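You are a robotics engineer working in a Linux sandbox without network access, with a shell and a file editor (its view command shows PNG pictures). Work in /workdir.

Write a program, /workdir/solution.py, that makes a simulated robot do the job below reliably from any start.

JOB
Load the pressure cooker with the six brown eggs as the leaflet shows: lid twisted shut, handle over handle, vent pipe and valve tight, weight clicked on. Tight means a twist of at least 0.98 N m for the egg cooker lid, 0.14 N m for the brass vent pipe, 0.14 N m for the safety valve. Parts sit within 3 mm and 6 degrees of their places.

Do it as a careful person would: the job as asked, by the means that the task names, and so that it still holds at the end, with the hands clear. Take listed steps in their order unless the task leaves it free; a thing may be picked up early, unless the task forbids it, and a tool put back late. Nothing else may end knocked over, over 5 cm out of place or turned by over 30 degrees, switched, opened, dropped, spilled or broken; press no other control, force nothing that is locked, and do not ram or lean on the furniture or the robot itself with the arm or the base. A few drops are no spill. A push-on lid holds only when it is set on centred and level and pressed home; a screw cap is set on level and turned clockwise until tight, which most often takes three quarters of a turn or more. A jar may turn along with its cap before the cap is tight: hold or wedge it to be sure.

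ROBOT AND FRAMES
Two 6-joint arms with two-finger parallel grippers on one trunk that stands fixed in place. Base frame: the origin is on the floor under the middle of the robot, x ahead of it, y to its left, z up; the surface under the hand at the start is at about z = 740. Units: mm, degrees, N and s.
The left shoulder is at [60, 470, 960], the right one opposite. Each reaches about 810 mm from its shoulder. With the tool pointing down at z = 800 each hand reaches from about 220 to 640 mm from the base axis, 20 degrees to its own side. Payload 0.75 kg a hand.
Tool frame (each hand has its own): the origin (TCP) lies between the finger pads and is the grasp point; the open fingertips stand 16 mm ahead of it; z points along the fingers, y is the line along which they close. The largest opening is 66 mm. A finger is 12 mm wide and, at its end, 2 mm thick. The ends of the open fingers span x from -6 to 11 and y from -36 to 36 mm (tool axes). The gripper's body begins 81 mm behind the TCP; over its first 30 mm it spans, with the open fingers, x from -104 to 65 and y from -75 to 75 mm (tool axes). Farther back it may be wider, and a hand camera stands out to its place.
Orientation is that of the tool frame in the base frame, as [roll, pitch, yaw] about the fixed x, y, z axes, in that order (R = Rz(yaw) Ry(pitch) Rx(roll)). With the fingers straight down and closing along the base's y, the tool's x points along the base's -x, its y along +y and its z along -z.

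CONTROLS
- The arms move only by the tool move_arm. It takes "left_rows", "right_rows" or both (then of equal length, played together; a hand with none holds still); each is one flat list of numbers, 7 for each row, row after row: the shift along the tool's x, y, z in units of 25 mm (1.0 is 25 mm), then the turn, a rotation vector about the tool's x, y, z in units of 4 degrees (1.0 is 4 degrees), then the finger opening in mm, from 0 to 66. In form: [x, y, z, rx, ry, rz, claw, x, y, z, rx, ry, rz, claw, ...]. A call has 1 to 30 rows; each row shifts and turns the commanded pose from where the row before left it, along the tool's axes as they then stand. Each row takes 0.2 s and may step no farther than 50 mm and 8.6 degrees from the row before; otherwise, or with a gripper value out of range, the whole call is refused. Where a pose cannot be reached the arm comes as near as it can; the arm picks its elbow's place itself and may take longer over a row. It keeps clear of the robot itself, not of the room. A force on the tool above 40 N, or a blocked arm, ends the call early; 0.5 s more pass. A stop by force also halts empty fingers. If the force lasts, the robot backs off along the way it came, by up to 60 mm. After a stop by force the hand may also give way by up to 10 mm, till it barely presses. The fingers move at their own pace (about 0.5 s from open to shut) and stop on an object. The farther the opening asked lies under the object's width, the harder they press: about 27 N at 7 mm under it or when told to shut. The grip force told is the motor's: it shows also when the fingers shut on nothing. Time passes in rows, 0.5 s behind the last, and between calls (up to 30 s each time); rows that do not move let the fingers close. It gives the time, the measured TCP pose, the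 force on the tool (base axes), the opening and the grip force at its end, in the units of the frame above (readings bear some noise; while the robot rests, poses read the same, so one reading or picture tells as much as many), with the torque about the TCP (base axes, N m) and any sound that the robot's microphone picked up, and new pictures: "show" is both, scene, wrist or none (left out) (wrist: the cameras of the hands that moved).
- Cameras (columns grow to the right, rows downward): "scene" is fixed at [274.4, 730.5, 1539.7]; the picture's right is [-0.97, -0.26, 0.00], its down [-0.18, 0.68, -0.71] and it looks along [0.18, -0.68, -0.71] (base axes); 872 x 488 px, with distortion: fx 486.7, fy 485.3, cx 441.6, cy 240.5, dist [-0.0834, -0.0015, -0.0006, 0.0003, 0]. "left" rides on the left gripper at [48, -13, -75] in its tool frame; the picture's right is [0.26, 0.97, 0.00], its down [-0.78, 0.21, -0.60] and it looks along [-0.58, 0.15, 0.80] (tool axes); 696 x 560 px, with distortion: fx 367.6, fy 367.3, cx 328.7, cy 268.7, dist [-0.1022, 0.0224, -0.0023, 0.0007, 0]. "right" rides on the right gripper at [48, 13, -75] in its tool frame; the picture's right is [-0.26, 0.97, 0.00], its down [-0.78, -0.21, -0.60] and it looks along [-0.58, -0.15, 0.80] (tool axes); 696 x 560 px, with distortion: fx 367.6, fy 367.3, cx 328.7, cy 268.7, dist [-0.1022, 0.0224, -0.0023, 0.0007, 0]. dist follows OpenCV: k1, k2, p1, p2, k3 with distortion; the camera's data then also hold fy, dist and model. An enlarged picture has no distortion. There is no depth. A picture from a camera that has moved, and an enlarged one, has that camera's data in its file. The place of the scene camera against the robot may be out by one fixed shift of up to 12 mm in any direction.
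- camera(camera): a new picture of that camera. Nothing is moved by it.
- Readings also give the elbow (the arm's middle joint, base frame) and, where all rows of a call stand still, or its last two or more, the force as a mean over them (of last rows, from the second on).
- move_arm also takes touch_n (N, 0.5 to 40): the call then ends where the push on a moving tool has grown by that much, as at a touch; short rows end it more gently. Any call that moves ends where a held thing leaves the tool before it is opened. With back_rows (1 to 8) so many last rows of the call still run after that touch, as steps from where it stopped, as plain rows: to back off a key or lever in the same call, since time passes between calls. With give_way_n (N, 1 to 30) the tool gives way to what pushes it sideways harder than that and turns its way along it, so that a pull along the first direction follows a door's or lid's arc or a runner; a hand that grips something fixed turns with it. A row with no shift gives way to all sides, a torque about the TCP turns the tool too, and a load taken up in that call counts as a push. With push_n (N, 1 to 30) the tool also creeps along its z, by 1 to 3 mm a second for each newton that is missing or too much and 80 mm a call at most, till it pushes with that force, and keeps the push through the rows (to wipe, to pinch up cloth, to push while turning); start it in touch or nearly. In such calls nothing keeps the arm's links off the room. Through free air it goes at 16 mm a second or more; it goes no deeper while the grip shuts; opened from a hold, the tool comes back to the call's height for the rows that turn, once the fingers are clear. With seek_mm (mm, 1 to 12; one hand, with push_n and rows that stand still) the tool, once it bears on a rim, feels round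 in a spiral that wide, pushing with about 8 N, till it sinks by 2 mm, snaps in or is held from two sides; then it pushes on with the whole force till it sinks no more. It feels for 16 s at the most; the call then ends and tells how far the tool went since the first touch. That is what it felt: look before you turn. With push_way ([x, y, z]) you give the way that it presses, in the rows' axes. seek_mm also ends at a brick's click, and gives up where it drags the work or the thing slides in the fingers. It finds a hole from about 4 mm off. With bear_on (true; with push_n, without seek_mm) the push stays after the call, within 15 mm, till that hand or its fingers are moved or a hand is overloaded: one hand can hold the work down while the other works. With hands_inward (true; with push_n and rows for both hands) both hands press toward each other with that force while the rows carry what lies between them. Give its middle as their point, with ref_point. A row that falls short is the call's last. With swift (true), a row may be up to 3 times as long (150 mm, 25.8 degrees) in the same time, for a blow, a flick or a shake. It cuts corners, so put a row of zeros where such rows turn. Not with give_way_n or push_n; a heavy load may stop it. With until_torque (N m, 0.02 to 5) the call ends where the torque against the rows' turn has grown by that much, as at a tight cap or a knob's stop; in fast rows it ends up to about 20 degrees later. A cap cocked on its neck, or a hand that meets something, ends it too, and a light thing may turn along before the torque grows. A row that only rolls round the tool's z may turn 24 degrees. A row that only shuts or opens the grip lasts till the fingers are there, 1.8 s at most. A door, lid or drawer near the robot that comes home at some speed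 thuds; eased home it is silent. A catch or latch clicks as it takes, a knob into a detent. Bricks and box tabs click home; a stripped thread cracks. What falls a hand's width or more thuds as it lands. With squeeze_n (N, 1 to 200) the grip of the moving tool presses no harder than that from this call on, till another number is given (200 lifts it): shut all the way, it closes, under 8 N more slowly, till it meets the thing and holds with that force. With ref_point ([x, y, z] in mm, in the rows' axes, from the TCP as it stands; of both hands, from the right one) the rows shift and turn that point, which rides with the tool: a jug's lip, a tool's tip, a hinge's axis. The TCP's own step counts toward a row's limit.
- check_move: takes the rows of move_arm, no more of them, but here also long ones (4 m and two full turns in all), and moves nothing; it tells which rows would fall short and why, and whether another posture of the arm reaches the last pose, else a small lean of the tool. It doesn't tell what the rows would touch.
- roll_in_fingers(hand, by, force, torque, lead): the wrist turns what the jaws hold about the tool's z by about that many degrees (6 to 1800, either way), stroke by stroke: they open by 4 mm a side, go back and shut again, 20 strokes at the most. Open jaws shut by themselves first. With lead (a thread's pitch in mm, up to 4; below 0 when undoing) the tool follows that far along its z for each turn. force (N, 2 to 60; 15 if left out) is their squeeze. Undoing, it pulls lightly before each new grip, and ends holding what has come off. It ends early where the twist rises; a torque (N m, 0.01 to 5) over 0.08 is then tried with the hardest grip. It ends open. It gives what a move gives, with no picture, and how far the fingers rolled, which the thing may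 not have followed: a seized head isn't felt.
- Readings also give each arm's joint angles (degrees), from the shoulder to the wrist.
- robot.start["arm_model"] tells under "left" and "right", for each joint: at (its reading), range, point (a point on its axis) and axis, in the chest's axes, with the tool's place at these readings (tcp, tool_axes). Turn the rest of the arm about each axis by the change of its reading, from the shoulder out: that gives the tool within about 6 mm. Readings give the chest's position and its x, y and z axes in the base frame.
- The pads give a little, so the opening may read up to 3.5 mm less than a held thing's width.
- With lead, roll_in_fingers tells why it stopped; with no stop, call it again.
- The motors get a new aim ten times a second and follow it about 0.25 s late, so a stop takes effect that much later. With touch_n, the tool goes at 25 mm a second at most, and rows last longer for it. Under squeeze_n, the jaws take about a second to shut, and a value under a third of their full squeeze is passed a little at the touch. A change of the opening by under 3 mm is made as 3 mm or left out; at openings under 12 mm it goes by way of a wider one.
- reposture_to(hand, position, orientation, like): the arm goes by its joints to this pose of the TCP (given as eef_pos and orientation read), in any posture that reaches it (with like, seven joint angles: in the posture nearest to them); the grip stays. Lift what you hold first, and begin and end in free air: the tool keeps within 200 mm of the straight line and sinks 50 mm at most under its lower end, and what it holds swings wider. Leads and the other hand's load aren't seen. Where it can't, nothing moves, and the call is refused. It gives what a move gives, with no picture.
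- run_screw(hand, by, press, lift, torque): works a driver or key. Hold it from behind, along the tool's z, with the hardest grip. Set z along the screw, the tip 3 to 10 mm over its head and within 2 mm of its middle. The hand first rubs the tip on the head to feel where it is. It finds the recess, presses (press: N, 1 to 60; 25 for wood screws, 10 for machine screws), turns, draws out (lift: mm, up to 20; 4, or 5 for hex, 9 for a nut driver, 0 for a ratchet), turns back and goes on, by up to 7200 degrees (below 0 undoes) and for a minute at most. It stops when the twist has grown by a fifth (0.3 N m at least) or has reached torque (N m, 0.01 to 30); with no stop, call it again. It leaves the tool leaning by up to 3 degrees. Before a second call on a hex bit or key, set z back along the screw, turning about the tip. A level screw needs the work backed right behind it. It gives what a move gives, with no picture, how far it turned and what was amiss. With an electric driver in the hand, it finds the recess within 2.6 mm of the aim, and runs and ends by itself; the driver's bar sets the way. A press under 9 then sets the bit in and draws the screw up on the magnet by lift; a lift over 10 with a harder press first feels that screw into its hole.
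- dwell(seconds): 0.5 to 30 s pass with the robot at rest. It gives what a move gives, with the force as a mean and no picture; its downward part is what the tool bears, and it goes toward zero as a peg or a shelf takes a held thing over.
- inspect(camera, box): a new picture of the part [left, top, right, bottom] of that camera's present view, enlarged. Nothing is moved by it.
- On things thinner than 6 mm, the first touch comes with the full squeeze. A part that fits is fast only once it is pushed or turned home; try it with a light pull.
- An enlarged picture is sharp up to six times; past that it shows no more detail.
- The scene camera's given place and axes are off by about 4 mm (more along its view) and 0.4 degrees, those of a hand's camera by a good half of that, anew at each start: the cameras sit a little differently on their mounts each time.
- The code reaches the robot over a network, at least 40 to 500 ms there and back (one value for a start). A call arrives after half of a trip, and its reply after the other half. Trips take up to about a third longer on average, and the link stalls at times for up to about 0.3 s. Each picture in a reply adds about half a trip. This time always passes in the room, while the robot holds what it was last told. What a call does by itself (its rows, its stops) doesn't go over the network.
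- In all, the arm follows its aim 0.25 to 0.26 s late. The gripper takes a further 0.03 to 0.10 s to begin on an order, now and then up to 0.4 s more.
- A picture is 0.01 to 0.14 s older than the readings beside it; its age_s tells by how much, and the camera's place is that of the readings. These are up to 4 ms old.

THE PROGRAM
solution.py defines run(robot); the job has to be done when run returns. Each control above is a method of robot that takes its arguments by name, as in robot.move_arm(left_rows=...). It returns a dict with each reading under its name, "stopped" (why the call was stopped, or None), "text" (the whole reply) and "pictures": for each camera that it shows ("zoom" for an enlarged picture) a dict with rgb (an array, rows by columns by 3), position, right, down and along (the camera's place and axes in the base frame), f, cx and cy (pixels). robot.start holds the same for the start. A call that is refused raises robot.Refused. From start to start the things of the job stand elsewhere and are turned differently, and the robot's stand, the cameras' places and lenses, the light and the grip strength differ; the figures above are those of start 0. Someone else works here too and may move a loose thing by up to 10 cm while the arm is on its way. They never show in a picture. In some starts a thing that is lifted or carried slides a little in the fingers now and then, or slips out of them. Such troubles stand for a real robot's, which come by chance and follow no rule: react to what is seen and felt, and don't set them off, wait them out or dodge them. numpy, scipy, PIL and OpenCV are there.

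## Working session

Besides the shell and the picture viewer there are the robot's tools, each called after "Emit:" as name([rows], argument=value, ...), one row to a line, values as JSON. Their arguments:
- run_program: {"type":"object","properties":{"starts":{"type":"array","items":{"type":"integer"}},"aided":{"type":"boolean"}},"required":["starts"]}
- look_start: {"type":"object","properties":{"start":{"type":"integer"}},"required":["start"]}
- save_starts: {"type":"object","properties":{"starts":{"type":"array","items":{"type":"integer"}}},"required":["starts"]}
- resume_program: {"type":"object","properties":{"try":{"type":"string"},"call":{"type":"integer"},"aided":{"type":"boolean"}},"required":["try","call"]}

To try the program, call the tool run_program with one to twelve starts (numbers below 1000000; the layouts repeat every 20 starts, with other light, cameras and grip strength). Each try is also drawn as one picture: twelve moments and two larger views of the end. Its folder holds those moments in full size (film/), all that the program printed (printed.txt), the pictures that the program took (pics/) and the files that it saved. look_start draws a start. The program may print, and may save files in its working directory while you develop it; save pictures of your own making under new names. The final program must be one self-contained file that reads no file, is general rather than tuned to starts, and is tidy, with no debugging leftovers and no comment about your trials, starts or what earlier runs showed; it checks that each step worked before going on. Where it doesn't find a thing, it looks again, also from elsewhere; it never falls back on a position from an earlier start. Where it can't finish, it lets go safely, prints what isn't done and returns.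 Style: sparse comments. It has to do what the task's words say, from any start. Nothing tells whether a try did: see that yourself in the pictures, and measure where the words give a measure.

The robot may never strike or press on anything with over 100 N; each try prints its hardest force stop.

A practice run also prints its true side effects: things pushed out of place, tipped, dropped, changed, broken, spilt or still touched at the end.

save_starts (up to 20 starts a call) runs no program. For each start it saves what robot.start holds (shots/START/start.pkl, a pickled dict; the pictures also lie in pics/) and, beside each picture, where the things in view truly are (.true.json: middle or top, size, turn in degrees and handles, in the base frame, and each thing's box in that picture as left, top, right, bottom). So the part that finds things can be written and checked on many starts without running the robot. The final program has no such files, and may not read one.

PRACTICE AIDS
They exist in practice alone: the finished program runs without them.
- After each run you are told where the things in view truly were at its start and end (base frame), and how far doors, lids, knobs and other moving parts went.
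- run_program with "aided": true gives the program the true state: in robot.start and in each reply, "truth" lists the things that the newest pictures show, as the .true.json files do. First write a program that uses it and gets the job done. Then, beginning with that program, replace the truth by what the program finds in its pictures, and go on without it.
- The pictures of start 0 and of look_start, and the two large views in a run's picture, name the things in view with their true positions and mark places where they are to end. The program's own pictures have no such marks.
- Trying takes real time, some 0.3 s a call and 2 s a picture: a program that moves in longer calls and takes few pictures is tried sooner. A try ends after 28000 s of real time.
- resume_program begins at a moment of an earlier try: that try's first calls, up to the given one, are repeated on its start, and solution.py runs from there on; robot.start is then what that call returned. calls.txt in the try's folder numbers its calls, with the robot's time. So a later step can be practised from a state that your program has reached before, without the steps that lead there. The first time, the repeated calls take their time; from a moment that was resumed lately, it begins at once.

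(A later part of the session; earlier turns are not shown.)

```bash
cd /workdir; cat src/f_cell.py
```

```text
# ---------------------------------------------------------------- looking and handling

class Cell:
    """Both arms and the parts, with what every step needs: looking, reaching, gripping."""

    # x, y (towards the arm's own side), z, yaw and lean of the hand; the first four are always taken
    VIEWS = [(330, 290, 1060, 0, 0), (370, 150, 1050, -35, 8), (450, 250, 1020, -75, 10), (440, 230, 1020, 70, -10),
             (460, 280, 1050, 0, 0), (350, 400, 1030, 0, 0), (350, 160, 1030, 0, 0), (480, 400, 1030, -40, 0),
             (400, 330, 980, 30, -10), (380, 100, 1040, -60, 5)]

    def __init__(self, robot):
        self.robot, self.world = robot, World()
        world = self.world
        self.left, self.right = Arm(robot, 'left', world), Arm(robot, 'right', world)
        self.pot = Thing(world, 'pot', POT, period=360)
        self.lid = Thing(world, 'lid', LID, period=360, width=27.5, heft=3)
        self.rack = Thing(world, 'rack', RACK, period=60, width=21, heft=1.2)
        self.eggs = [Thing(world, 'egg', EGG, 33, tint=RED, width=42, squeeze=8, heft=0.6) for _ in range(6)]
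        self.pipe = Thing(world, 'vent pipe', PIPE, STAND_TOP, tint=YELLOW, width=22.5)
        self.valve = Thing(world, 'safety valve', VALVE, STAND_TOP, 60, RED, width=23.5)
        self.weight = Thing(world, 'weight', WEIGHT, tint=BLACK, width=27, heft=0.7)
        self.parts = [self.pot, self.lid, self.rack, *self.eggs, self.pipe, self.valve, self.weight]
        for part in (self.pipe, self.valve):
            part.stand = Thing(world, 'stand', STAND)
        self.view, self.lost = None, []

    # ------------------------------------------------------------ looking

    def look(self, arm):
        """Takes a picture and refines all that it shows. Returns the things seen."""
        self.view = arm.picture()
        things = sorted(self.world.present(), key=lambda thing: (not thing.carried, -thing.radius))
        for thing in things:
            thing.disturb(0.1 * thing.carried)
        return [thing for thing in things if thing.watched and self.world.track(arm, thing, self.view)]

    def sees(self, arm, thing=None):
        """Looks, and tells whether the thing or a large part in it shows. The hand's load has to."""
        for _ in range(2):
            seen = self.look(arm)
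            if not arm.load or arm.load in seen:
                return any(other is thing or other.holder is thing and other.radius > 50 for other in seen)
        raise Mishap(f'the {arm.load.name} does not sit well in the hand')

    def scan(self, arm, thing, around, reach, least=0.67):
        """Searches the last picture. For a small thing, the patches of its colour are enlarged."""
        covered = self.lid.holder is self.pot and thing in (self.pot, self.lid)
        if covered and self.world.search(arm, [self.lid], self.view, around, reach, riding=True):
            return True
        if not thing.tint and not thing.shown:
            return self.world.perched(arm, thing, self.view, least + 0.07)
        if not thing.tint:
            return bool(self.world.search(arm, [thing], self.view, around, reach))
        camera, spots = arm.camera, []
        others = [other for other in self.world.present() if other is not thing and not other.carried]
        for ray in self.view.patches(thing.tint, 1.5 * thing.radius / norm(around - camera[:3, 3]))[:30]:
            line = apply(camera, np.arange(50, 700, 2)[:, None] * ray / norm(ray))
            heights = np.array([line[:, 2] - BOARD] + [other.distance(line) for other in others])
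            hit = (heights.min(0) < 1).argmax()
            under, spot = heights[:, hit].argmin(), line[max(0, hit - int(thing.width / 4))]
            taken = under and others[under - 1] is not (thing.stand or self.pipe) and others[under - 1].radius < 50
            if hit and within_table(spot) and span(spot - around) < reach and not taken:
                spots.append(spot)
        found = any(self.world.tumbled(arm, thing, arm.enlargement(spot), spot, least) for spot in spots[:3])
        if found:
            self.look_across(arm, thing)
        return found

    def look_across(self, arm, thing):
        """What leans towards a camera looks much like what leans away. A view from the side decides."""
        spot, outward = apply(thing.pose, thing.waist), bearing(thing.place - arm.shoulder)
        ray = spot - arm.camera[:3, 3]
        side = outward + wrap(bearing(ray) + 90 - outward, 180)
        self.watch(arm, spot, side, *((170, 1000) if thing.footed else (45, spot[2] + 115)))
        self.view = arm.picture()
        if thing.footed:
            self.world.tumbled(arm, thing, arm.enlargement(spot), spot, 0.62)
            return
        twins = [thing.pose, turned(thing.pose, thing.place, 180 * ray / norm(ray))]
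        twins, merits = [pose @ frame(axes=rot([0, flip, 0])) for pose in twins for flip in (0, 180)], []
        for pose in twins:
            thing.put(pose, 4, 8, 4, 8)
            merits.append(self.world.best_fit(arm, thing, self.view).merit() - (pose[2, 2] < -0.4))
        print('twins', np.round(merits, 2).tolist(), [pose[:3, 2].round(2).tolist() for pose in twins])  # dev
        thing.put(twins[np.argmax(merits)], 4, 8, 4, 8)
        self.world.track(arm, thing, self.view)

    def view_from(self, arm, number):
        x, y, z, yaw, lean = self.VIEWS[number]
        self.travel(arm, down([x, y * arm.hand, z], yaw * arm.hand, lean))

    def survey(self):
        self.park(self.left)
        for arm, kinds in ((self.right, [[self.rack], [self.pot], self.eggs]),
                           (self.left, [[self.lid], [self.valve], [self.weight], [self.pipe]])):
            for number in range(len(self.VIEWS)):
                if number >= 4 and all(thing.base is not None for kind in kinds for thing in kind):
                    break
                self.view_from(arm, number)
                self.look(arm)
                for kind in kinds:
                    missing = [thing for thing in kind if thing.base is None]
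                    if missing and not self.world.search(arm, missing, self.view, arm.place, 400) and number >= 3:
                        self.scan(arm, missing[0], np.r_[arm.place[:2], BOARD], 400)
            self.park(arm)
        missing = [part.name for part in self.parts if part.base is None]
        if missing:
            raise Trouble('not found: ' + ', '.join(missing))
        self.eggs.sort(key=lambda egg: -span(egg.place - self.right.shoulder))
        for part in self.parts:
            part.home = self.footing(part)

    def find(self, arm, thing):
        """Looks at a thing. If it is not where it was, looks around for it and returns False."""
        before = thing.place
        if self.sees(arm, thing):
            return norm(thing.place - before) < 12
        if not self.scan(arm, thing, before, 135):
            self.hunt(arm, thing, before)
        return False

    def hunt(self, arm, thing, around):
        outward = bearing(around - arm.shoulder)
        for yaw, back in ((0, 50), (70, 50), (-70, 50), (0, 150), (140, 40), (-140, 40), (0, -40)):
            self.travel(arm, arm.near(down([*(around - back * heading(outward + yaw))[:2], 1010], outward + yaw)))
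            if self.sees(arm, thing) or self.scan(arm, thing, around, 180):
                return
        for number in range(len(self.VIEWS)):
            self.view_from(arm, number)
            if self.sees(arm, thing) or self.scan(arm, thing, around, 400, 0.58):
                return
        raise Trouble(f'the {thing.name} cannot be found')

    # ------------------------------------------------------------ getting there

    def travel(self, arm, pose, speed=40.0):
        """Goes up, over everything, and down to `pose`."""
        top = max([BOARD] + [thing.heights()[1] for thing in self.world.present() if not thing.carried])
        height = top + 20 - min((arm.bulk(arm.gap) @ end[2, :3]).min() for end in (arm.pose, pose))
        if span(pose[:3, 3] - arm.place) > 12 or norm(between(arm.pose, pose)[3:]) > 8:
            arm.rise(height - arm.place[2], 0.6 * speed)
            if pose[2, 3] < height:
                arm.go(arm.near(moved(pose, (height - pose[2, 3]) * UP)), speed)
        arm.go(pose, speed)

    def bring(self, arm, pose, target, speed):
        """Travels to `pose()`, which depends on the target's place, until the target is seen there."""
        for _ in range(4):
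            self.travel(arm, arm.near(pose()), speed)
            if self.find(arm, target):
                return
        raise Mishap(f'the {target.name} does not stay in place')

    def park(self, arm):
        pose = down([260, 400 * arm.hand, 1060], 0)
        if norm(between(arm.pose, pose)) > 15:
            arm.rise(980 - arm.place[2])
            arm.go(pose)

    def watch(self, arm, place, yaw, away=290, height=1020):
        """Brings a free hand to where its camera overlooks `place` along `yaw`."""
        arm.opening = 66.0
        self.travel(arm, arm.near(down([*(place - away * heading(yaw))[:2], height], yaw, 10)))

    def room(self, arm, pose, gap, thing, lift):
        """How far the hand stays from everything else on its way to `pose`; -inf if out of reach."""
        stops = [pose] + [standoff(pose, back) for back in (45, 85) if tilt(pose) > STEEP]
        if any(arm.posture(stop, 8) is None for stop in stops) or arm.posture(moved(pose, lift * UP), 4) is None:
            return -np.inf
        bulk = arm.bulk(gap)
        points = np.vstack([apply(stop, bulk) + rise * UP for stop in stops
                            for rise in (range(0, 121, 20) if stop is stops[-1] or arm.load else (0, 10))])
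        rooms = [other.distance(points).min() for other in self.world.present()
                 if other not in (thing, thing.stand) and not other.carried]
        return min(apply(pose, bulk[bulk[:, 2] < -40])[:, 2].min() - BOARD, *rooms)

    def choose(self, arm, thing, grips, gap, lift):
        """The first of the grips (poses relative to the thing) that is in reach and has room."""
        rooms = []
        for grip in grips:
            rooms.append(self.room(arm, self.footing(thing) @ grip, gap, thing, lift))
            if rooms[-1] > 6:
                break
        if max(rooms) < -2:
            raise Mishap(f'there is no way to take the {thing.name}')
        return grips[np.argmax(rooms)]

    def in_pot(self, thing):
        """Whether the thing is in the pot, or on or over it."""
        return span(thing.place - self.pot.place) < POT_MOUTH

    @staticmethod
    def footing(thing):
        """Level axes at the thing, or a perched one's own; for a fallen one at its waist, x towards its top."""
        if not thing.tint and tilt(thing.pose) > 3:
            return thing.pose
        if thing.fallen:
            return flat(apply(thing.pose, thing.waist), bearing(thing.pose[:3, 2]) * (slant(thing.pose) < 160))
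        return flat(thing.place, thing.yaw if thing.period else 0)

    # ------------------------------------------------------------ gripping

    def reach(self, arm, thing, grips, gap, lift):
        """Brings the open fingers round a thing, looking at it on the way down."""
        fallen = thing.fallen

        def hand(back):
            return standoff(self.footing(thing) @ grip, back)

        for _ in range(5):
            if thing.fallen != fallen:
                break
            grip = self.choose(arm, thing, grips, gap, lift)
            arm.opening = 66.0
            self.travel(arm, arm.near(hand(85)))
            if not self.find(arm, thing) or thing.fallen != fallen:
                continue
            arm.opening = gap
            arm.go(hand(45), 20)
            if not self.find(arm, thing):
                continue
            if arm.lower(hand(0)) or arm.place[2] < hand(0)[2, 3] + 2.5:
                return hand(0)
            arm.rise(50)
            thing.disturb()
        raise Mishap(f'the hand does not get to the {thing.name}')

    def grasp(self, arm, thing, grips, width, lift):
        play = 6 if thing in self.eggs and self.in_pot(thing) else 16
        pose = self.reach(arm, thing, grips, min(66, width + play), lift)
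        if thing in self.eggs:
            arm.settle(pose, 0.8)
        arm.shut(thing.squeeze)
        if abs(arm.gap - width) > 4:
            thing.disturb()
            if thing.tint and not thing.holder:
                self.lose(arm, thing)
            raise Mishap(f'the grip on the {thing.name} missed')

    def pick(self, arm, thing, grips, lift):
        self.grasp(arm, thing, grips, thing.width, lift)
        if not (self.in_pot(thing) or thing.fallen or tilt(self.footing(thing)) > 1):
            thing.home = self.footing(thing)
            if thing.stand:
                thing.stand.put(thing.home, 1.5, 0)
        thing.put(thing.pose, 1.5, 2, 1.5, 1.5, arm)
        arm.take(thing)
        self.note('gripped', thing)  # dev
        if tilt(arm.pose) > STEEP and thing.tint:
            arm.rise(12, 6)
            arm.go(arm.near(standoff(arm.pose, 70)), 12)
        else:
            arm.rise(lift, 12)
        self.sees(arm)
        self.note('lifted', thing)  # dev

    def release(self, arm, opening, onto=None, shift=1.5, turn=2.0, rise=1.5, lean=0.3):
        """Opens the hand on a thing that has been set down."""
        thing = arm.load
        thing.put(flat(thing.place, thing.yaw), shift, turn, rise, lean, onto)
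        arm.unload()
        arm.opening = float(opening)
        arm.relax(3)
        self.opened(arm, opening)  # dev

    # ------------------------------------------------------------ putting things right

    def lose(self, arm, thing):
        """Notes a thing that has to be looked for, somewhere under the place where it last was."""
        thing.put(flat([*thing.place[:2], BOARD + thing.rest], thing.yaw), 4, 4, 2, 2)
        thing.shown = False
        self.lost.append((arm, thing))

    def home(self, thing):
        return thing.stand.place if thing.stand in self.world.present() else thing.home[:3, 3]

    def set_home(self, arm):
        """Lowers the load upright onto the place it first came from."""
        thing = arm.load
        first = bearing(-(thing.home @ inverse(thing.local))[:3, 0])

        def hand(height, yaw):
            return arm.carrying(self.home(thing) + height * UP, yaw)

        for yaw in sorted(first + np.arange(-180, 180, 15), key=lambda yaw: abs(yaw - first)):
            if self.room(arm, hand(0, yaw), thing.width + 16, thing, 60) > 2:
                break
        else:
            raise Mishap(f'there is no room to put the {thing.name} back')
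        self.travel(arm, arm.near(hand(55, yaw)), 20)
        for _ in range(3):
            self.look(arm)
            arm.go(hand(28, yaw), 8)
            self.look(arm)
            self.note('over home', thing)  # dev
            if arm.lower(hand(13, yaw)):
                arm.settle(hand(12, yaw))
                arm.lower(hand(0, yaw), 6, 3)
            self.note(f'home {thing.place - self.home(thing)}', thing)  # dev
            if not thing.stand or thing.place[2] < self.home(thing)[2] + STUD / 2:
                return

    def give_up(self, arm):
        if arm.load:
            self.lose(arm, arm.load)
            arm.unload()

    def let_go(self, arm):
        self.give_up(arm)
        arm.relax()
        arm.fingers(min(66, max(arm.gap + 16, 36)), 3)
        arm.rise(min(60, 1000 - arm.place[2]), 10)
        arm.opening = 66.0

    def recover(self):
        """Leaves both hands empty and clear of the work."""
        for arm in self.world.arms:
            if arm.load and not arm.holding:
                self.give_up(arm)
        for arm in (self.right, self.left):
            try:
                if arm.load:
                    self.set_home(arm)
            except Mishap:
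                with suppress(Mishap):
                    arm.lower(moved(arm.pose, (BOARD - arm.load.heights()[0]) * UP))
            self.let_go(arm)
            self.park(arm)

    def find_lost(self):
        while self.lost:
            arm, thing = self.lost[-1]
            self.hunt(arm, thing, thing.place)
            thing.shown = True
            self.lost.pop()
            self.note('found', thing)  # dev
            if not thing.fallen:
                self.park(arm)

    def stand_up(self, arm, thing):
        """Takes a fallen thing home upright, or to a clear place to do that from. False if there is no grip."""
        angle, footing = slant(thing.pose), self.footing(thing)

        def grip(lean, flip=0):
            return down([0, 0, 0], 180, lean) @ flat([0, 0, 0.17 * thing.width - 17.5], flip) @ frame([-3, 0, 0])

        def free(pose):
            return self.room(arm, pose, thing.width + 16, thing, 60) > 5

        leans = sorted(range(-45, 56, 5), key=lambda lean: abs(lean - min(angle / 2 + 5, 50)))
        takes = [(flat([0, 0, 0], turn), grip(lean, flip)) for flip in (0, 180) for lean in leans
                 for turn in range(0, 360, 360 if angle < 160 else 45)]
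        takes = [(turn, held) for turn, held in takes if free(footing @ turn @ held)]
        upright = [flat(self.home(thing) + thing.waist, yaw) @ frame(axes=rot([0, -angle, 0]))
                   for yaw in range(0, 360, 20)]
        for (turn, held), goal in product(takes, upright):
            if free(goal @ held):
                print('stand up', angle, tilt(held), tilt(goal @ held))  # dev
                self.pick(arm, thing, [turn @ held], 50)
                self.set_home(arm)
                self.let_go(arm)
                return True
        vacant = (self.rack if arm is self.right else self.lid).home[:3, 3] + thing.width / 2 * UP
        for yaw, offset in product((0, 20, -20, 40, -40, 60, -60), sorted(grid(50, 50), key=norm)):
            lying = flat(vacant + offset, bearing(arm.shoulder - vacant) + yaw)
            if all(free(lying @ flat([0, 0, 0], play) @ grip(50)) for play in (-20, 20)):
                for turn, held in takes:
                    goal = lying @ frame(axes=rot([0, 90 - angle, 0])) @ held
                    if free(goal):
                        print('lay down', angle, tilt(held), tilt(goal), lying[:3, 3], yaw)  # dev
                        self.pick(arm, thing, [turn @ held], 50)
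                        self.travel(arm, moved(goal, 30 * UP), 20)
                        arm.lower(goal, 8, 4)
                        self.let_go(arm)
                        return True
        return False
```

```bash
cd /workdir; cat src/g_job.py src/z_run.py
```

```text
# ---------------------------------------------------------------- the job

class Job(Cell):
    HITCH, PIVOT = 178.0, 30.0
    EGG_LEAN, EGG_SEAT, HOLES = -9.0, 17.2, (0, 120, 240, 60, 180, 300)
    TWIST, LEVER = 24.8, 150.0
    TIGHT = 0.21

    def work(self):
        steps = [('finding the parts', self.survey), ('the rack into the pot', self.load_rack),
                 *[(f'egg {k + 1} into the rack', partial(self.load_egg, k)) for k in range(6)],
                 ('checking rack and eggs', self.check_load),
                 ('the lid onto the pot', self.put_lid_on), ('twisting the lid shut', self.shut_lid),
                 ('screwing the vent pipe in', partial(self.screw_in, self.pipe, CENTRE_BOSS)),
                 ('screwing the safety valve in', partial(self.screw_in, self.valve, VALVE_BOSS)),
                 ('clicking the weight on', self.fit_weight)]
        steps = steps[self.done:self.upto]  # dev
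        try:
            while steps:
                self.persist(steps[0][1])
                steps.pop(0)
                self.mark(steps)  # dev
        except Trouble as trouble:
            print(f'Stopped: {trouble}. Not done: ' + ', '.join(name for name, _ in steps))
        for _ in range(3):
            with suppress(Trouble, self.robot.Refused):
                return self.recover()
        print('Not done: taking the hands clear')

    def persist(self, step):
        for self.attempt in range(7):
            try:
                if self.attempt:
                    self.recover()
                    self.retrieve()
                return step()
            except (Mishap, self.robot.Refused) as mishap:
                print(f'Again: {mishap}')
        raise Trouble('too many attempts')

    def retrieve(self):
        """Finds what got lost, and stands up what has fallen."""
        for _ in range(5):
            self.find_lost()
            thing = next((part for part in self.parts if part.fallen), None)
            if not thing:
                return
            arm = self.right if thing in self.eggs else self.left
            if not self.stand_up(arm, thing):
                self.clear_of(thing)
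                self.lose(arm, thing)
        raise Mishap('a part stays on its side')

    def demand(self, met, fault):
        """A fine tolerance is worth two more attempts; after them the fault is only told."""
        if not met and self.attempt < 2:
            raise Mishap(fault)
        if not met:
            print(f'Not right: {fault}')

    # ------------------------------------------------------------ sliding the pot

    @property
    def cooker(self):
        """The pot, or the lid once it is shut and stands for the whole."""
        return self.pot.holder or self.pot

    def station(self, point, least=0.0, most=np.inf, lifted=None):
        """The nearest free place to which the pot can be slid, between `least` and `most` from `point`."""
        pot, ring = self.cooker, np.vstack([lathe([(95, z)], 36) for z in (5, 17, 30)])
        stands = np.array([part.home[:3, 3] for part in (*self.eggs, self.pipe, self.valve)])
        others = [part for part in self.parts if part is not lifted and not self.in_pot(part)]

        def cost(place):
            way = place - pot.place
            handle = self.HITCH * heading(pot.yaw + wrap(bearing(way) - pot.yaw, 180) * (span(way) > 17))
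            stretch = max(span(end + handle - self.right.shoulder) for end in (pot.place, place))
            return span(way) + 12 * max(0, least - span(place - point), span(place - point) - most, stretch - 550)

        places = product(stands[:, 0].min() + np.arange(55, 160, 5), range(-300, 301, 5), [BOARD])
        for place in sorted(map(np.array, places), key=cost):
            if (min(span(place - stand) for stand in stands) > 130
                    and min(thing.distance(ring + place).min() for thing in others) > 14):
                return place
        raise Trouble('there is no room for the pot')

    def grip_pot(self):
        height = 27 if self.cooker is self.lid else 76
        grips = [down([self.HITCH, 0, height], 180, lean) for lean in (0, -12, -24, 12)]
        self.grasp(self.right, self.cooker, grips, 29, 30)
        self.hitch = inverse(self.right.pose) @ self.cooker.pose

    def slide_pot(self, place, yaw=None):
        """Slides the gripped pot like a trailer: along its handle, or about a point just beyond its middle."""
        arm, pot = self.right, self.cooker

        def level(pose):
            return flat([*pose[:2, 3], BOARD + pot.rest], bearing(pose[:3, 0]))

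        def pivot():
            return pot.place - self.PIVOT * heading(pot.yaw)

        def move(shift, turn):
            start, centre = level(pot.pose) @ inverse(self.hitch), pivot()
            parts = np.linspace(0, 1, int(max(span(shift) / 10, abs(turn) / 3)) + 2)[1:]
            poses = [moved(turned(start, centre, turn * part * UP), shift * part) for part in parts]
            arm.haul(poses)
            if span(arm.lag) > 5:
                arm.haul([moved(poses[-1], arm.lag[:3] * [part, part, 0]) for part in (0.5, 1)])
            pot.put(level(arm.pose @ self.hitch), 5, 3, 0.4, 0.4)

        way = place - self.PIVOT * heading(pot.yaw if yaw is None else yaw) - pivot()
        if span(way) > 17:
            move(np.zeros(3), wrap(bearing(way) - pot.yaw, 180))
            move(heading(pot.yaw) * (way @ heading(pot.yaw)), 0)
        if yaw is not None:
            move(np.zeros(3), wrap(yaw - pot.yaw))
        arm.relax()
        arm.fingers(56, 2)
        arm.rise(90)
        yaw = pot.yaw - 180
        self.travel(arm, arm.near(down([*(pot.place - 170 * heading(yaw))[:2], 1020], yaw, 5)))
        self.find(arm, pot)
        self.note('slid', pot)  # dev

    def skew(self):
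        """At 30, the hand would have to face its own shoulder over one hole, which the wrist cannot do."""
        return wrap(self.pot.yaw - bearing(self.pot.place - self.right.shoulder), 60)

    def fetch_pot(self):
        """Brings every hole in the pot within the right arm's reach."""
        pot, shoulder = self.pot, self.right.shoulder
        for _ in range(4):
            place = self.station(shoulder, most=522) if span(pot.place - shoulder) > 548 else pot.place
            there = span(place - pot.place) < 22
            if there and abs(self.skew()) < 15:
                return
            self.grip_pot()
            self.slide_pot(*((pot.place, pot.yaw - self.skew()) if there else (place,)))
        raise Trouble('the pot does not come within reach')

    def fetch_cooker(self):
        """Brings the shut cooker within the left arm's reach and makes way for that arm."""
        if span(self.lid.place - self.left.shoulder) > 560:
            self.park(self.left)
            self.grip_pot()
            self.slide_pot(self.station(self.left.shoulder, most=530))
        self.park(self.right)

    def clear_of(self, thing):
        """Slides the pot, handle and all, away from a fallen part that lies too close to be taken."""
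        if self.in_pot(thing) or span(thing.place - self.pot.place) > 280:
            raise Trouble(f'the fallen {thing.name} cannot be taken')
        place = self.station(thing.place, least=250)
        towards = bearing(thing.place - place)
        aside = wrap(bearing(self.right.shoulder - place) - towards)
        self.park(self.left)
        self.grip_pot()
        self.slide_pot(place, towards + np.copysign(max(abs(aside), 35), aside))
        self.park(self.right)

    # ------------------------------------------------------------ rack and eggs

    def rack_turn(self):
        return wrap(self.rack.yaw - self.pot.yaw - 30, 60)

    def rack_centred(self):
        return span(self.rack.place - self.pot.place) < 2.3 and abs(self.rack_turn()) < 2.5

    def load_rack(self):
        arm, rack, pot = self.right, self.rack, self.pot
        self.fetch_pot()
        inside = self.in_pot(rack) and rack.place[2] < BOARD + FLOOR + 6
        outward = bearing(rack.place - arm.shoulder) - rack.yaw
        grips = [down([0, 0, 86], outward + turn, lean) @ frame([-3, 0, 0])
                 for lean in (0, 12, 24) for turn in (0, 30, -30)]
        self.pick(arm, rack, grips, 12 if inside else BOARD + 120 - rack.place[2])
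        self.watch(self.left, pot.place, -75)
        self.find(self.left, pot)
        yaw = rack.yaw - self.rack_turn() - pot.yaw

        def hand(height):
            return flat(pot.place + height * UP, pot.yaw + yaw) @ inverse(rack.local)

        if not inside:
            self.travel(arm, hand(POT_TOP + 35), 25)
            self.sees(arm)
            if not self.find(self.left, pot):
                raise Mishap('the pot was moved')
        if inside or arm.lower(hand(60)) and self.sees(arm, rack) and arm.lower(hand(FLOOR + 9)):
            arm.lower(hand(FLOOR), 4, 3)
        self.sees(arm)
        if rack.place[2] > BOARD + FLOOR + 6:
            raise Mishap('the rack does not go down into the pot')
        arm.settle(hand(FLOOR + 0.7), 0.7)
        self.note('set down', rack)  # dev
        self.release(arm, 45, pot)
        rack.put(flat([*rack.place[:2], pot.place[2] + FLOOR], rack.yaw), 1.5, 2, 0.5, 0.2, pot)
        arm.rise(90)
        self.look(self.left)
        self.park(self.left)
        seen = rack in self.look(arm)
        self.note(f'left {rack.local[:3, 3]} {self.rack_turn():.1f}', rack)  # dev
        self.note('left', pot)  # dev
        self.demand(seen and self.rack_centred(), 'the rack is not centred in the pot')

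    def hole(self, number):
        """Where an egg sits, and the way from there to the pot's middle."""
        way = heading(self.pot.yaw + 30 + self.rack_turn() + self.HOLES[number])
        return self.rack.place + HOLE_RING * way + (PLATE + self.EGG_SEAT) * UP, bearing(-way)

    def egg_seated(self, number, lean):
        return norm(self.eggs[number].place - self.hole(number)[0]) < 3 and tilt(self.eggs[number].pose) < lean

    def egg_grips(self, number):
        """The fingers pass between the other eggs and the pot's rim, so they lean and reach just deep enough."""
        egg, shoulder, (place, inward) = self.eggs[number], self.right.shoulder, self.hole(number)
        if self.in_pot(egg):
            first = bearing(self.pot.place - egg.place)
        else:
            first = bearing(egg.place - shoulder) + np.clip(wrap(inward - bearing(place - shoulder)), -130, 130)
        return [down([0, 0, -1.5], first + turn, self.EGG_LEAN) @ frame([-1, 0, -12])
                for turn in sorted(range(-180, 180, 15), key=abs)]

    def load_egg(self, number):
        arm, egg = self.right, self.eggs[number]
        if self.attempt > 2 and self.egg_seated(number, 30):
            return
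        self.fetch_pot()
        self.pick(arm, egg, self.egg_grips(number), 45)

        def hand(height):
            place, yaw = self.hole(number)
            pose = down([0, 0, 0], yaw, self.EGG_LEAN)
            if tilt(pose @ egg.local) > 3.5:
                return arm.carrying(place + height * UP, yaw)
            return moved(pose, place + height * UP - apply(pose, egg.local[:3, 3]))

        if not self.in_pot(egg):
            self.bring(arm, partial(hand, 100), self.pot, 28)
        self.bring(arm, partial(hand, 55), self.pot, 12)
        self.note(f'over room {self.room(arm, hand(0), 48, self.rack, 0):.1f} {egg.local[:3, 3]}', egg)  # dev
        if self.room(arm, hand(0), 48, self.rack, 0) < 0.5 - 0.75 * self.attempt:
            raise Mishap('the egg sits badly in the fingers')
        if arm.lower(hand(10)):
            arm.settle(hand(6), 0.8)
            arm.lower(hand(0), 1, 3)
        self.note(f'set down {egg.place - self.hole(number)[0]}', egg)  # dev
        if norm(egg.place - self.hole(number)[0]) > 5:
            self.sees(arm)
            if norm(egg.place - self.hole(number)[0]) > 5:
                raise Mishap('the egg does not go into its hole')
        above = hand(14)
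        crowded = any(other is not egg and span(other.place - egg.place) < 75 for other in self.eggs)
        self.release(arm, 48 if crowded else 52, self.rack, lean=4)
        self.rack.disturb(0.2)
        arm.go(above, 5)
        arm.rise(85, 10)
        seen = egg in self.look(arm)
        self.note(f'left {seen} {egg.place - self.hole(number)[0]}', egg)  # dev
        self.demand(seen and self.egg_seated(number, 9), f'egg {number + 1} does not sit in its hole')

    def check_load(self):
        """Only a slanting view shows whether an egg leans, so the pot is looked into from three sides."""
        arm, pot, seen = self.right, self.pot, []
        self.fetch_pot()
        for egg in filter(self.in_pot, self.eggs):
            egg.put(egg.pose, 1.5, 2, 1, 4, self.rack)
        for turn in (120, 0, -120):
            self.watch(arm, pot.place, bearing(pot.place - arm.shoulder) + self.skew() + turn, 45, 905)
            seen += self.look(arm)
        for egg in self.eggs: self.note(f'checked {egg in seen} {egg.place - self.hole(self.eggs.index(egg))[0]}', egg)  # dev
        self.note(f'checked {self.rack.local[:3, 3]} {self.rack_turn():.1f}', self.rack)  # dev
        self.note('checked', pot)  # dev
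        if self.rack not in seen and not self.find(arm, pot):
            raise Mishap('the pot was moved')
        for egg in filter(self.in_pot, self.eggs):
            if egg not in seen:
                self.lose(arm, egg)
                raise Mishap('an egg is not in its hole')
        lean = 5 + self.attempt / 4 if self.attempt < 5 else 30
        redo = [partial(self.load_egg, k) for k in range(6) if not self.egg_seated(k, lean)]
        redo += [self.load_rack] * (self.attempt < 3 and not self.rack_centred())
        for step in redo:
            self.persist(step)
        if redo:
            raise Mishap('the load has been set right and needs another look')
        self.demand(self.rack_centred() and all(self.egg_seated(k, 6) for k in range(6)),
                    'an egg leans, or the rack is off the middle')

    # ------------------------------------------------------------ the lid

    def twist(self):
        """How far the lid's handle still stands from the pot's."""
        return wrap(self.lid.yaw - self.pot.yaw)

    def put_lid_on(self):
        """The left hand lifts the lid out of the way, and the right slides the pot under it."""
        arm, lid, pot = self.left, self.lid, self.pot
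        if lid.holder:
            self.park(self.right)
        place = self.station(arm.shoulder, most=530, lifted=lid)
        yaw = bearing(self.right.shoulder - place) + 25
        away = span(place - pot.place) > 35 or abs(wrap(pot.yaw - yaw)) > 20
        if away:
            self.grip_pot()
        grips = [down([65, 0, 40.5], 0, lean) @ frame([-3, 0, -12]) for lean in (15, 25, 4, 35)]
        self.pick(arm, lid, grips, BOARD + 150 - lid.heights()[0])
        if away:
            self.slide_pot(place, yaw)
        self.watch(self.right, pot.place, pot.yaw + 150, 250, 980)
        self.find(self.right, pot)

        def hand(height):
            return flat(pot.place + (LID_SEAT + height) * UP, pot.yaw + self.TWIST) @ inverse(lid.local)

        arm.go(arm.near(hand(65)), 20)
        arm.go(hand(40), 8)
        self.sees(arm)
        if not self.find(self.right, pot):
            raise Mishap('the pot was moved')
        self.note('over', lid)  # dev
        arm.lower(hand(22))
        self.look(self.right)
        self.note('close', lid)  # dev
        arm.settle(hand(14))
        arm.lower(hand(0), 6, 5)
        self.note('set down', lid)  # dev
        self.release(arm, 50, pot, 1.5, 1.5, 3, 1.5)
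        arm.rise(70, 10)
        seen = lid in self.look(self.right) + self.look(arm)
        self.note(f'released {lid.local[:3, 3]} {self.twist():.1f}', lid)  # dev
        self.note('released', pot)  # dev
        self.demand(seen and span(lid.local[:3, 3]) < 7 and lid.local[2, 3] < LID_SEAT + 4 and tilt(lid.local) < 1.6
                    and abs(self.twist() - self.TWIST) < 2, 'the lid does not sit on the pot')
        self.world.pin(lid, LID_SEAT * UP)

    def turn_lid(self, goal, leans):
        """The left hand holds the pot's ear while the right pushes the lid's handle round towards `goal`."""
        arm, lid, pot = self.right, self.lid, self.pot
        ears = [down([-117, 0, 79], 0, lean) @ frame([-3, 0, -13]) for lean in (25, 35)]
        self.grasp(self.left, pot, ears, 59, 45)
        self.reach(arm, lid, [down([self.LEVER, 0, 36], 180, lean) for lean in leans], 44, 45)
        start, centre, turn = arm.pose, pot.place, goal - self.twist()
        self.note('ready', lid)  # dev
        arc = [turned(start, centre, angle * UP) for angle in np.linspace(0, turn, 25)[1:]]
        arm.haul([pose for pose in arc if arm.posture(pose) is not None])
        self.note('turning', lid)  # dev
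        self.note('turning', pot)  # dev
        reached = bearing(arm.place - centre) - 5 * np.sign(turn)
        lid.put(flat(centre + LID_SEAT * UP, reached), 0.5, 4, 0.5, 0.2, pot)
        pot.disturb()
        arm.relax()
        arm.fingers(66)
        self.left.fingers(66, 2)
        self.left.rise(70)
        arm.rise(60)
        self.look(self.left)
        self.look(arm)
        self.note('turned', lid)  # dev
        self.note('turned', pot)  # dev

    def squeeze_handles(self, radius=140.0, roll=14.0):
        """Shuts the fingers across both handles, rolled so that one can pass the other. Returns the twist left."""
        arm, lid, pot = self.right, self.lid, self.pot
        tips = np.array([radius, (radius * np.radians(self.twist()) + 6) / 2, 79])
        grips = [turned(down(tips, 180, lean) @ frame([-3, 0, -17.5]), tips, [roll, 0, 0]) for lean in (0, 12)]
        self.reach(arm, pot, grips, 66, 45)
        arm.shut(20)
        arm.relax()
        arm.shut(20)
        twist = (arm.gap - 38.4) / 2.5
        self.note(f'tight {twist}', lid)  # dev
        self.note('tight', pot)  # dev
        lid.put(pot.pose @ flat(LID_SEAT * UP, twist), 0.5, 1.5, 0.5, 0.2, pot)
        pot.disturb()
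        arm.fingers(66, 2)
        arm.rise(85)
        return twist

    def shut_lid(self):
        """A lid whose thread has not taken lets its handle pass the pot's; it is set on anew."""
        for _ in range(3):
            if self.twist() > 8:
                self.turn_lid(-6, (0, 12, 24))
        twist = self.squeeze_handles() if self.twist() < 10 else self.twist()
        if -2.6 < twist < (3.3 if self.attempt < 2 else 5.5):
            return self.seal(twist)
        for _ in range(2):
            if twist > 0 and self.twist() < self.TWIST + 2:
                self.turn_lid(self.TWIST + 12, (24, 12))
        self.persist(self.put_lid_on)
        raise Mishap("the lid did not come tight with its handle over the pot's")

    def seal(self, twist):
        """From now on only the lid is watched, and the pot goes with it."""
        lid, pot = self.lid, self.pot
        lid.put(flat([*lid.place[:2], BOARD + LID_SEAT], pot.yaw + twist), 3, 3, 0.5)
        pot.put(lid.pose @ flat(-LID_SEAT * UP, -twist), 0, 0, 0, 0, lid)
        lid.rest, pot.watched = LID_SEAT, False
        for thing in (self.rack, *self.eggs):
            thing.shown = False
        self.look(self.right)

    # ------------------------------------------------------------ pipe, valve and weight

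    def boss(self, at):
        return apply(self.lid.pose, at)

    def insert(self, at, turn, entry, rest):
        """Lowers the held part over a boss. It touches at the height `entry` and should sink to `rest`."""
        arm, part = self.left, self.left.load

        def hand(height, aside=0):
            place = self.boss(at)
            return arm.carrying(place + height * UP + aside, bearing(place - arm.shoulder) + turn)

        self.bring(arm, partial(hand, entry + 50), self.lid, 25)
        for attempt in range(5):
            self.bring(arm, partial(hand, entry + 22), self.lid, 8)
            self.note('over', part)  # dev
            self.note('over', self.lid)  # dev
            aside = 1.5 * (attempt > 1) * heading(120 * attempt)
            arm.lower(hand(entry + 4, aside), step=6)
            arm.settle(hand(entry + 3, aside))
            arm.lower(hand(rest, aside), 8, 3, 4)
            self.note(f'in {part.place - self.boss(at)}', part)  # dev
            if part.place[2] - self.boss(at)[2] < (entry + rest) / 2:
                return
        raise Mishap(f'the {part.name} does not go in')

    def collar_grips(self, part):
        outward = bearing(part.place - self.left.shoulder) - bearing(self.footing(part)[:3, 0])
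        yaws = sorted(range(30, 360, 60), key=lambda yaw: abs(wrap(yaw - outward - 40)))
        return [down([0, 0, 2], yaw) @ frame([-0.7, 0, -17.5]) for yaw in yaws]

    def run_down(self):
        """Turns the gripped part as far as the wrist goes. False where it begins to bind."""
        return self.left.roll(self.left.q[5] + 164, 11.3, until_torque=0.12)

    def tighten(self):
        """Turns the gripped part on in small steps. Returns the twist that it came to take."""
        arm, twists = self.left, [0.0, 0.0]
        while len(twists) < 22 and arm.q[5] > -168 and np.mean(twists[-2:]) < self.TIGHT:
            twists.append(arm.wrench(2))
        print('twists', np.round(twists, 2).tolist(), arm.gap)  # dev
        return np.convolve(twists, [0.5, 0.5]).max()

    def start_screw(self, part, at):
        arm = self.left
        self.pick(arm, part, self.collar_grips(part), 40)
        for _ in range(3):
            self.insert(at, 150, STUD, 4.5)
            if tilt(part.local) > 4:
                raise Mishap(f'the {part.name} has turned in the fingers')
            self.run_down()
            self.lid.disturb(0.3)
            self.sees(arm)
            self.note(f'started {part.place - self.boss(at)}', part)  # dev
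            if part.place[2] - self.boss(at)[2] < 5 or arm.strain(9) < 4:
                arm.relax()
                self.release(arm, 36, self.lid)
                return
        raise Mishap(f'the thread of the {part.name} does not take')

    def regrip(self, part, at):
        """Rolls the open hand back by sixths of a turn and takes the part by its collar."""
        arm = self.left
        arm.roll(-60 * ((168 - arm.q[5]) // 60))
        self.lid.disturb(0.6)
        if not {part, self.lid} & set(self.look(arm)):
            raise Mishap(f'the {part.name} is not between the fingers')
        tips = [*part.place[:2], self.boss(at)[2] + 2.5]
        arm.settle(down(tips, bearing(-arm.pose[:3, 0])) @ frame([-0.5, 0, -17.5]))
        arm.relax()
        arm.shut(200)
        if abs(arm.gap - part.width) > 4.5:
            self.lose(arm, part)
            raise Mishap(f'the grip on the {part.name} missed')

    def screw_in(self, part, at):
        arm, lid = self.left, self.lid
        self.fetch_cooker()

        def seat(yaw):
            part.put(flat(self.boss(at) + 1.5 * UP, yaw), 0.5, 3, 1.5, holder=lid)

        if norm(part.place - self.boss(at)) < 10:
            seat(part.yaw)
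            on_lid = inverse(self.footing(lid)) @ self.footing(part)
            self.reach(arm, lid, [on_lid @ grip for grip in self.collar_grips(part)], 36, 40)
        else:
            self.start_screw(part, at)
        twist = 0.0
        for _ in range(12):
            seat(bearing(arm.pose[:3, 1]))
            self.regrip(part, at)
            twist = self.tighten() if twist > 0.08 or not self.run_down() else 0.0
            self.note(f'turn {twist:.2f}', part)  # dev
            held = abs(arm.gap - part.width) < 4.5
            arm.relax()
            arm.fingers(36)
            seat(bearing(arm.pose[:3, 1]))
            if not held:
                raise Mishap(f'the {part.name} has left the fingers')
            if twist >= self.TIGHT:
                break
        else:
            raise Trouble(f'the {part.name} does not get tight')
        arm.rise(70)
        lid.disturb(1.5)
        self.find(arm, lid)
        self.note(f'tight {part.place - self.boss(at)}', part)  # dev
        self.note('tight', lid)  # dev
        self.demand(norm(part.place - self.boss(at)) < 2.5, f'the {part.name} is not down on its boss')

    def fit_weight(self):
        arm, weight = self.left, self.weight
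        self.fetch_cooker()
        if weight.holder is not self.lid:
            outward = bearing(weight.place - arm.shoulder)
            yaws = sorted(range(0, 360, 15), key=lambda yaw: abs(wrap(yaw - outward)))
            grips = [down([0, 0, height], yaw, lean) @ frame([-1.5, 0, -17.5])
                     for lean in (0, 15, 30, 48) for height in (7, 13) for yaw in yaws]
            self.pick(arm, weight, grips, 40)
            arm.snapped = False
            self.insert(CENTRE_BOSS, 40, PIPE_TOP, 15)
            self.release(arm, 44, self.lid, 0.7, 2, 2)
            arm.rise(50)

        def hand(height):
            top = self.boss(CENTRE_BOSS)
            top[2] = weight.heights()[1] + height
            return down(top, bearing(top - arm.shoulder)) @ frame([-3, 0, -17.5])

        for force in (27, 30, 33):
            self.bring(arm, partial(hand, 30), self.lid, 20)
            arm.fingers(0, 3)
            arm.lower(hand(4))
            arm.settle(hand(3))
            arm.lower(hand(0), 6, 3)
            self.note('to press', weight)  # dev
            arm.press(force)
            self.note('pressed', weight)  # dev
            arm.rise(100)
            if arm.snapped:
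                break
        else:
            raise Trouble('the weight does not click')
        self.find(arm, self.lid)
        self.note(f'end {weight.place - self.boss(CENTRE_BOSS)}', weight)  # dev


def run(robot):
    Job(robot).work()
```

```bash
cd /workdir; ls runs | grep 065; cat runs/065_start71*/printed.txt | cut -c1-220 | tail -70
```

```text
065_start60
065_start62
065_start66
065_start68
065_start70
065_start71
065_start73
065_start74
065_start75
[59] DROP rack 2 at [527.9, -208.4, 962.6] [([543.0, -251.0, 838.0], 41)]
[60] Again: the rack slipped out
[107] Again: the hand does not get to the rack
[149] Again: the hand does not get to the rack
[167] Again: the grip on the rack missed
[213] Stopped: the rack cannot be found. Not done: the rack into the pot, egg 1 into the rack
calls 218 looks 56 cpu 37 wall 337
```

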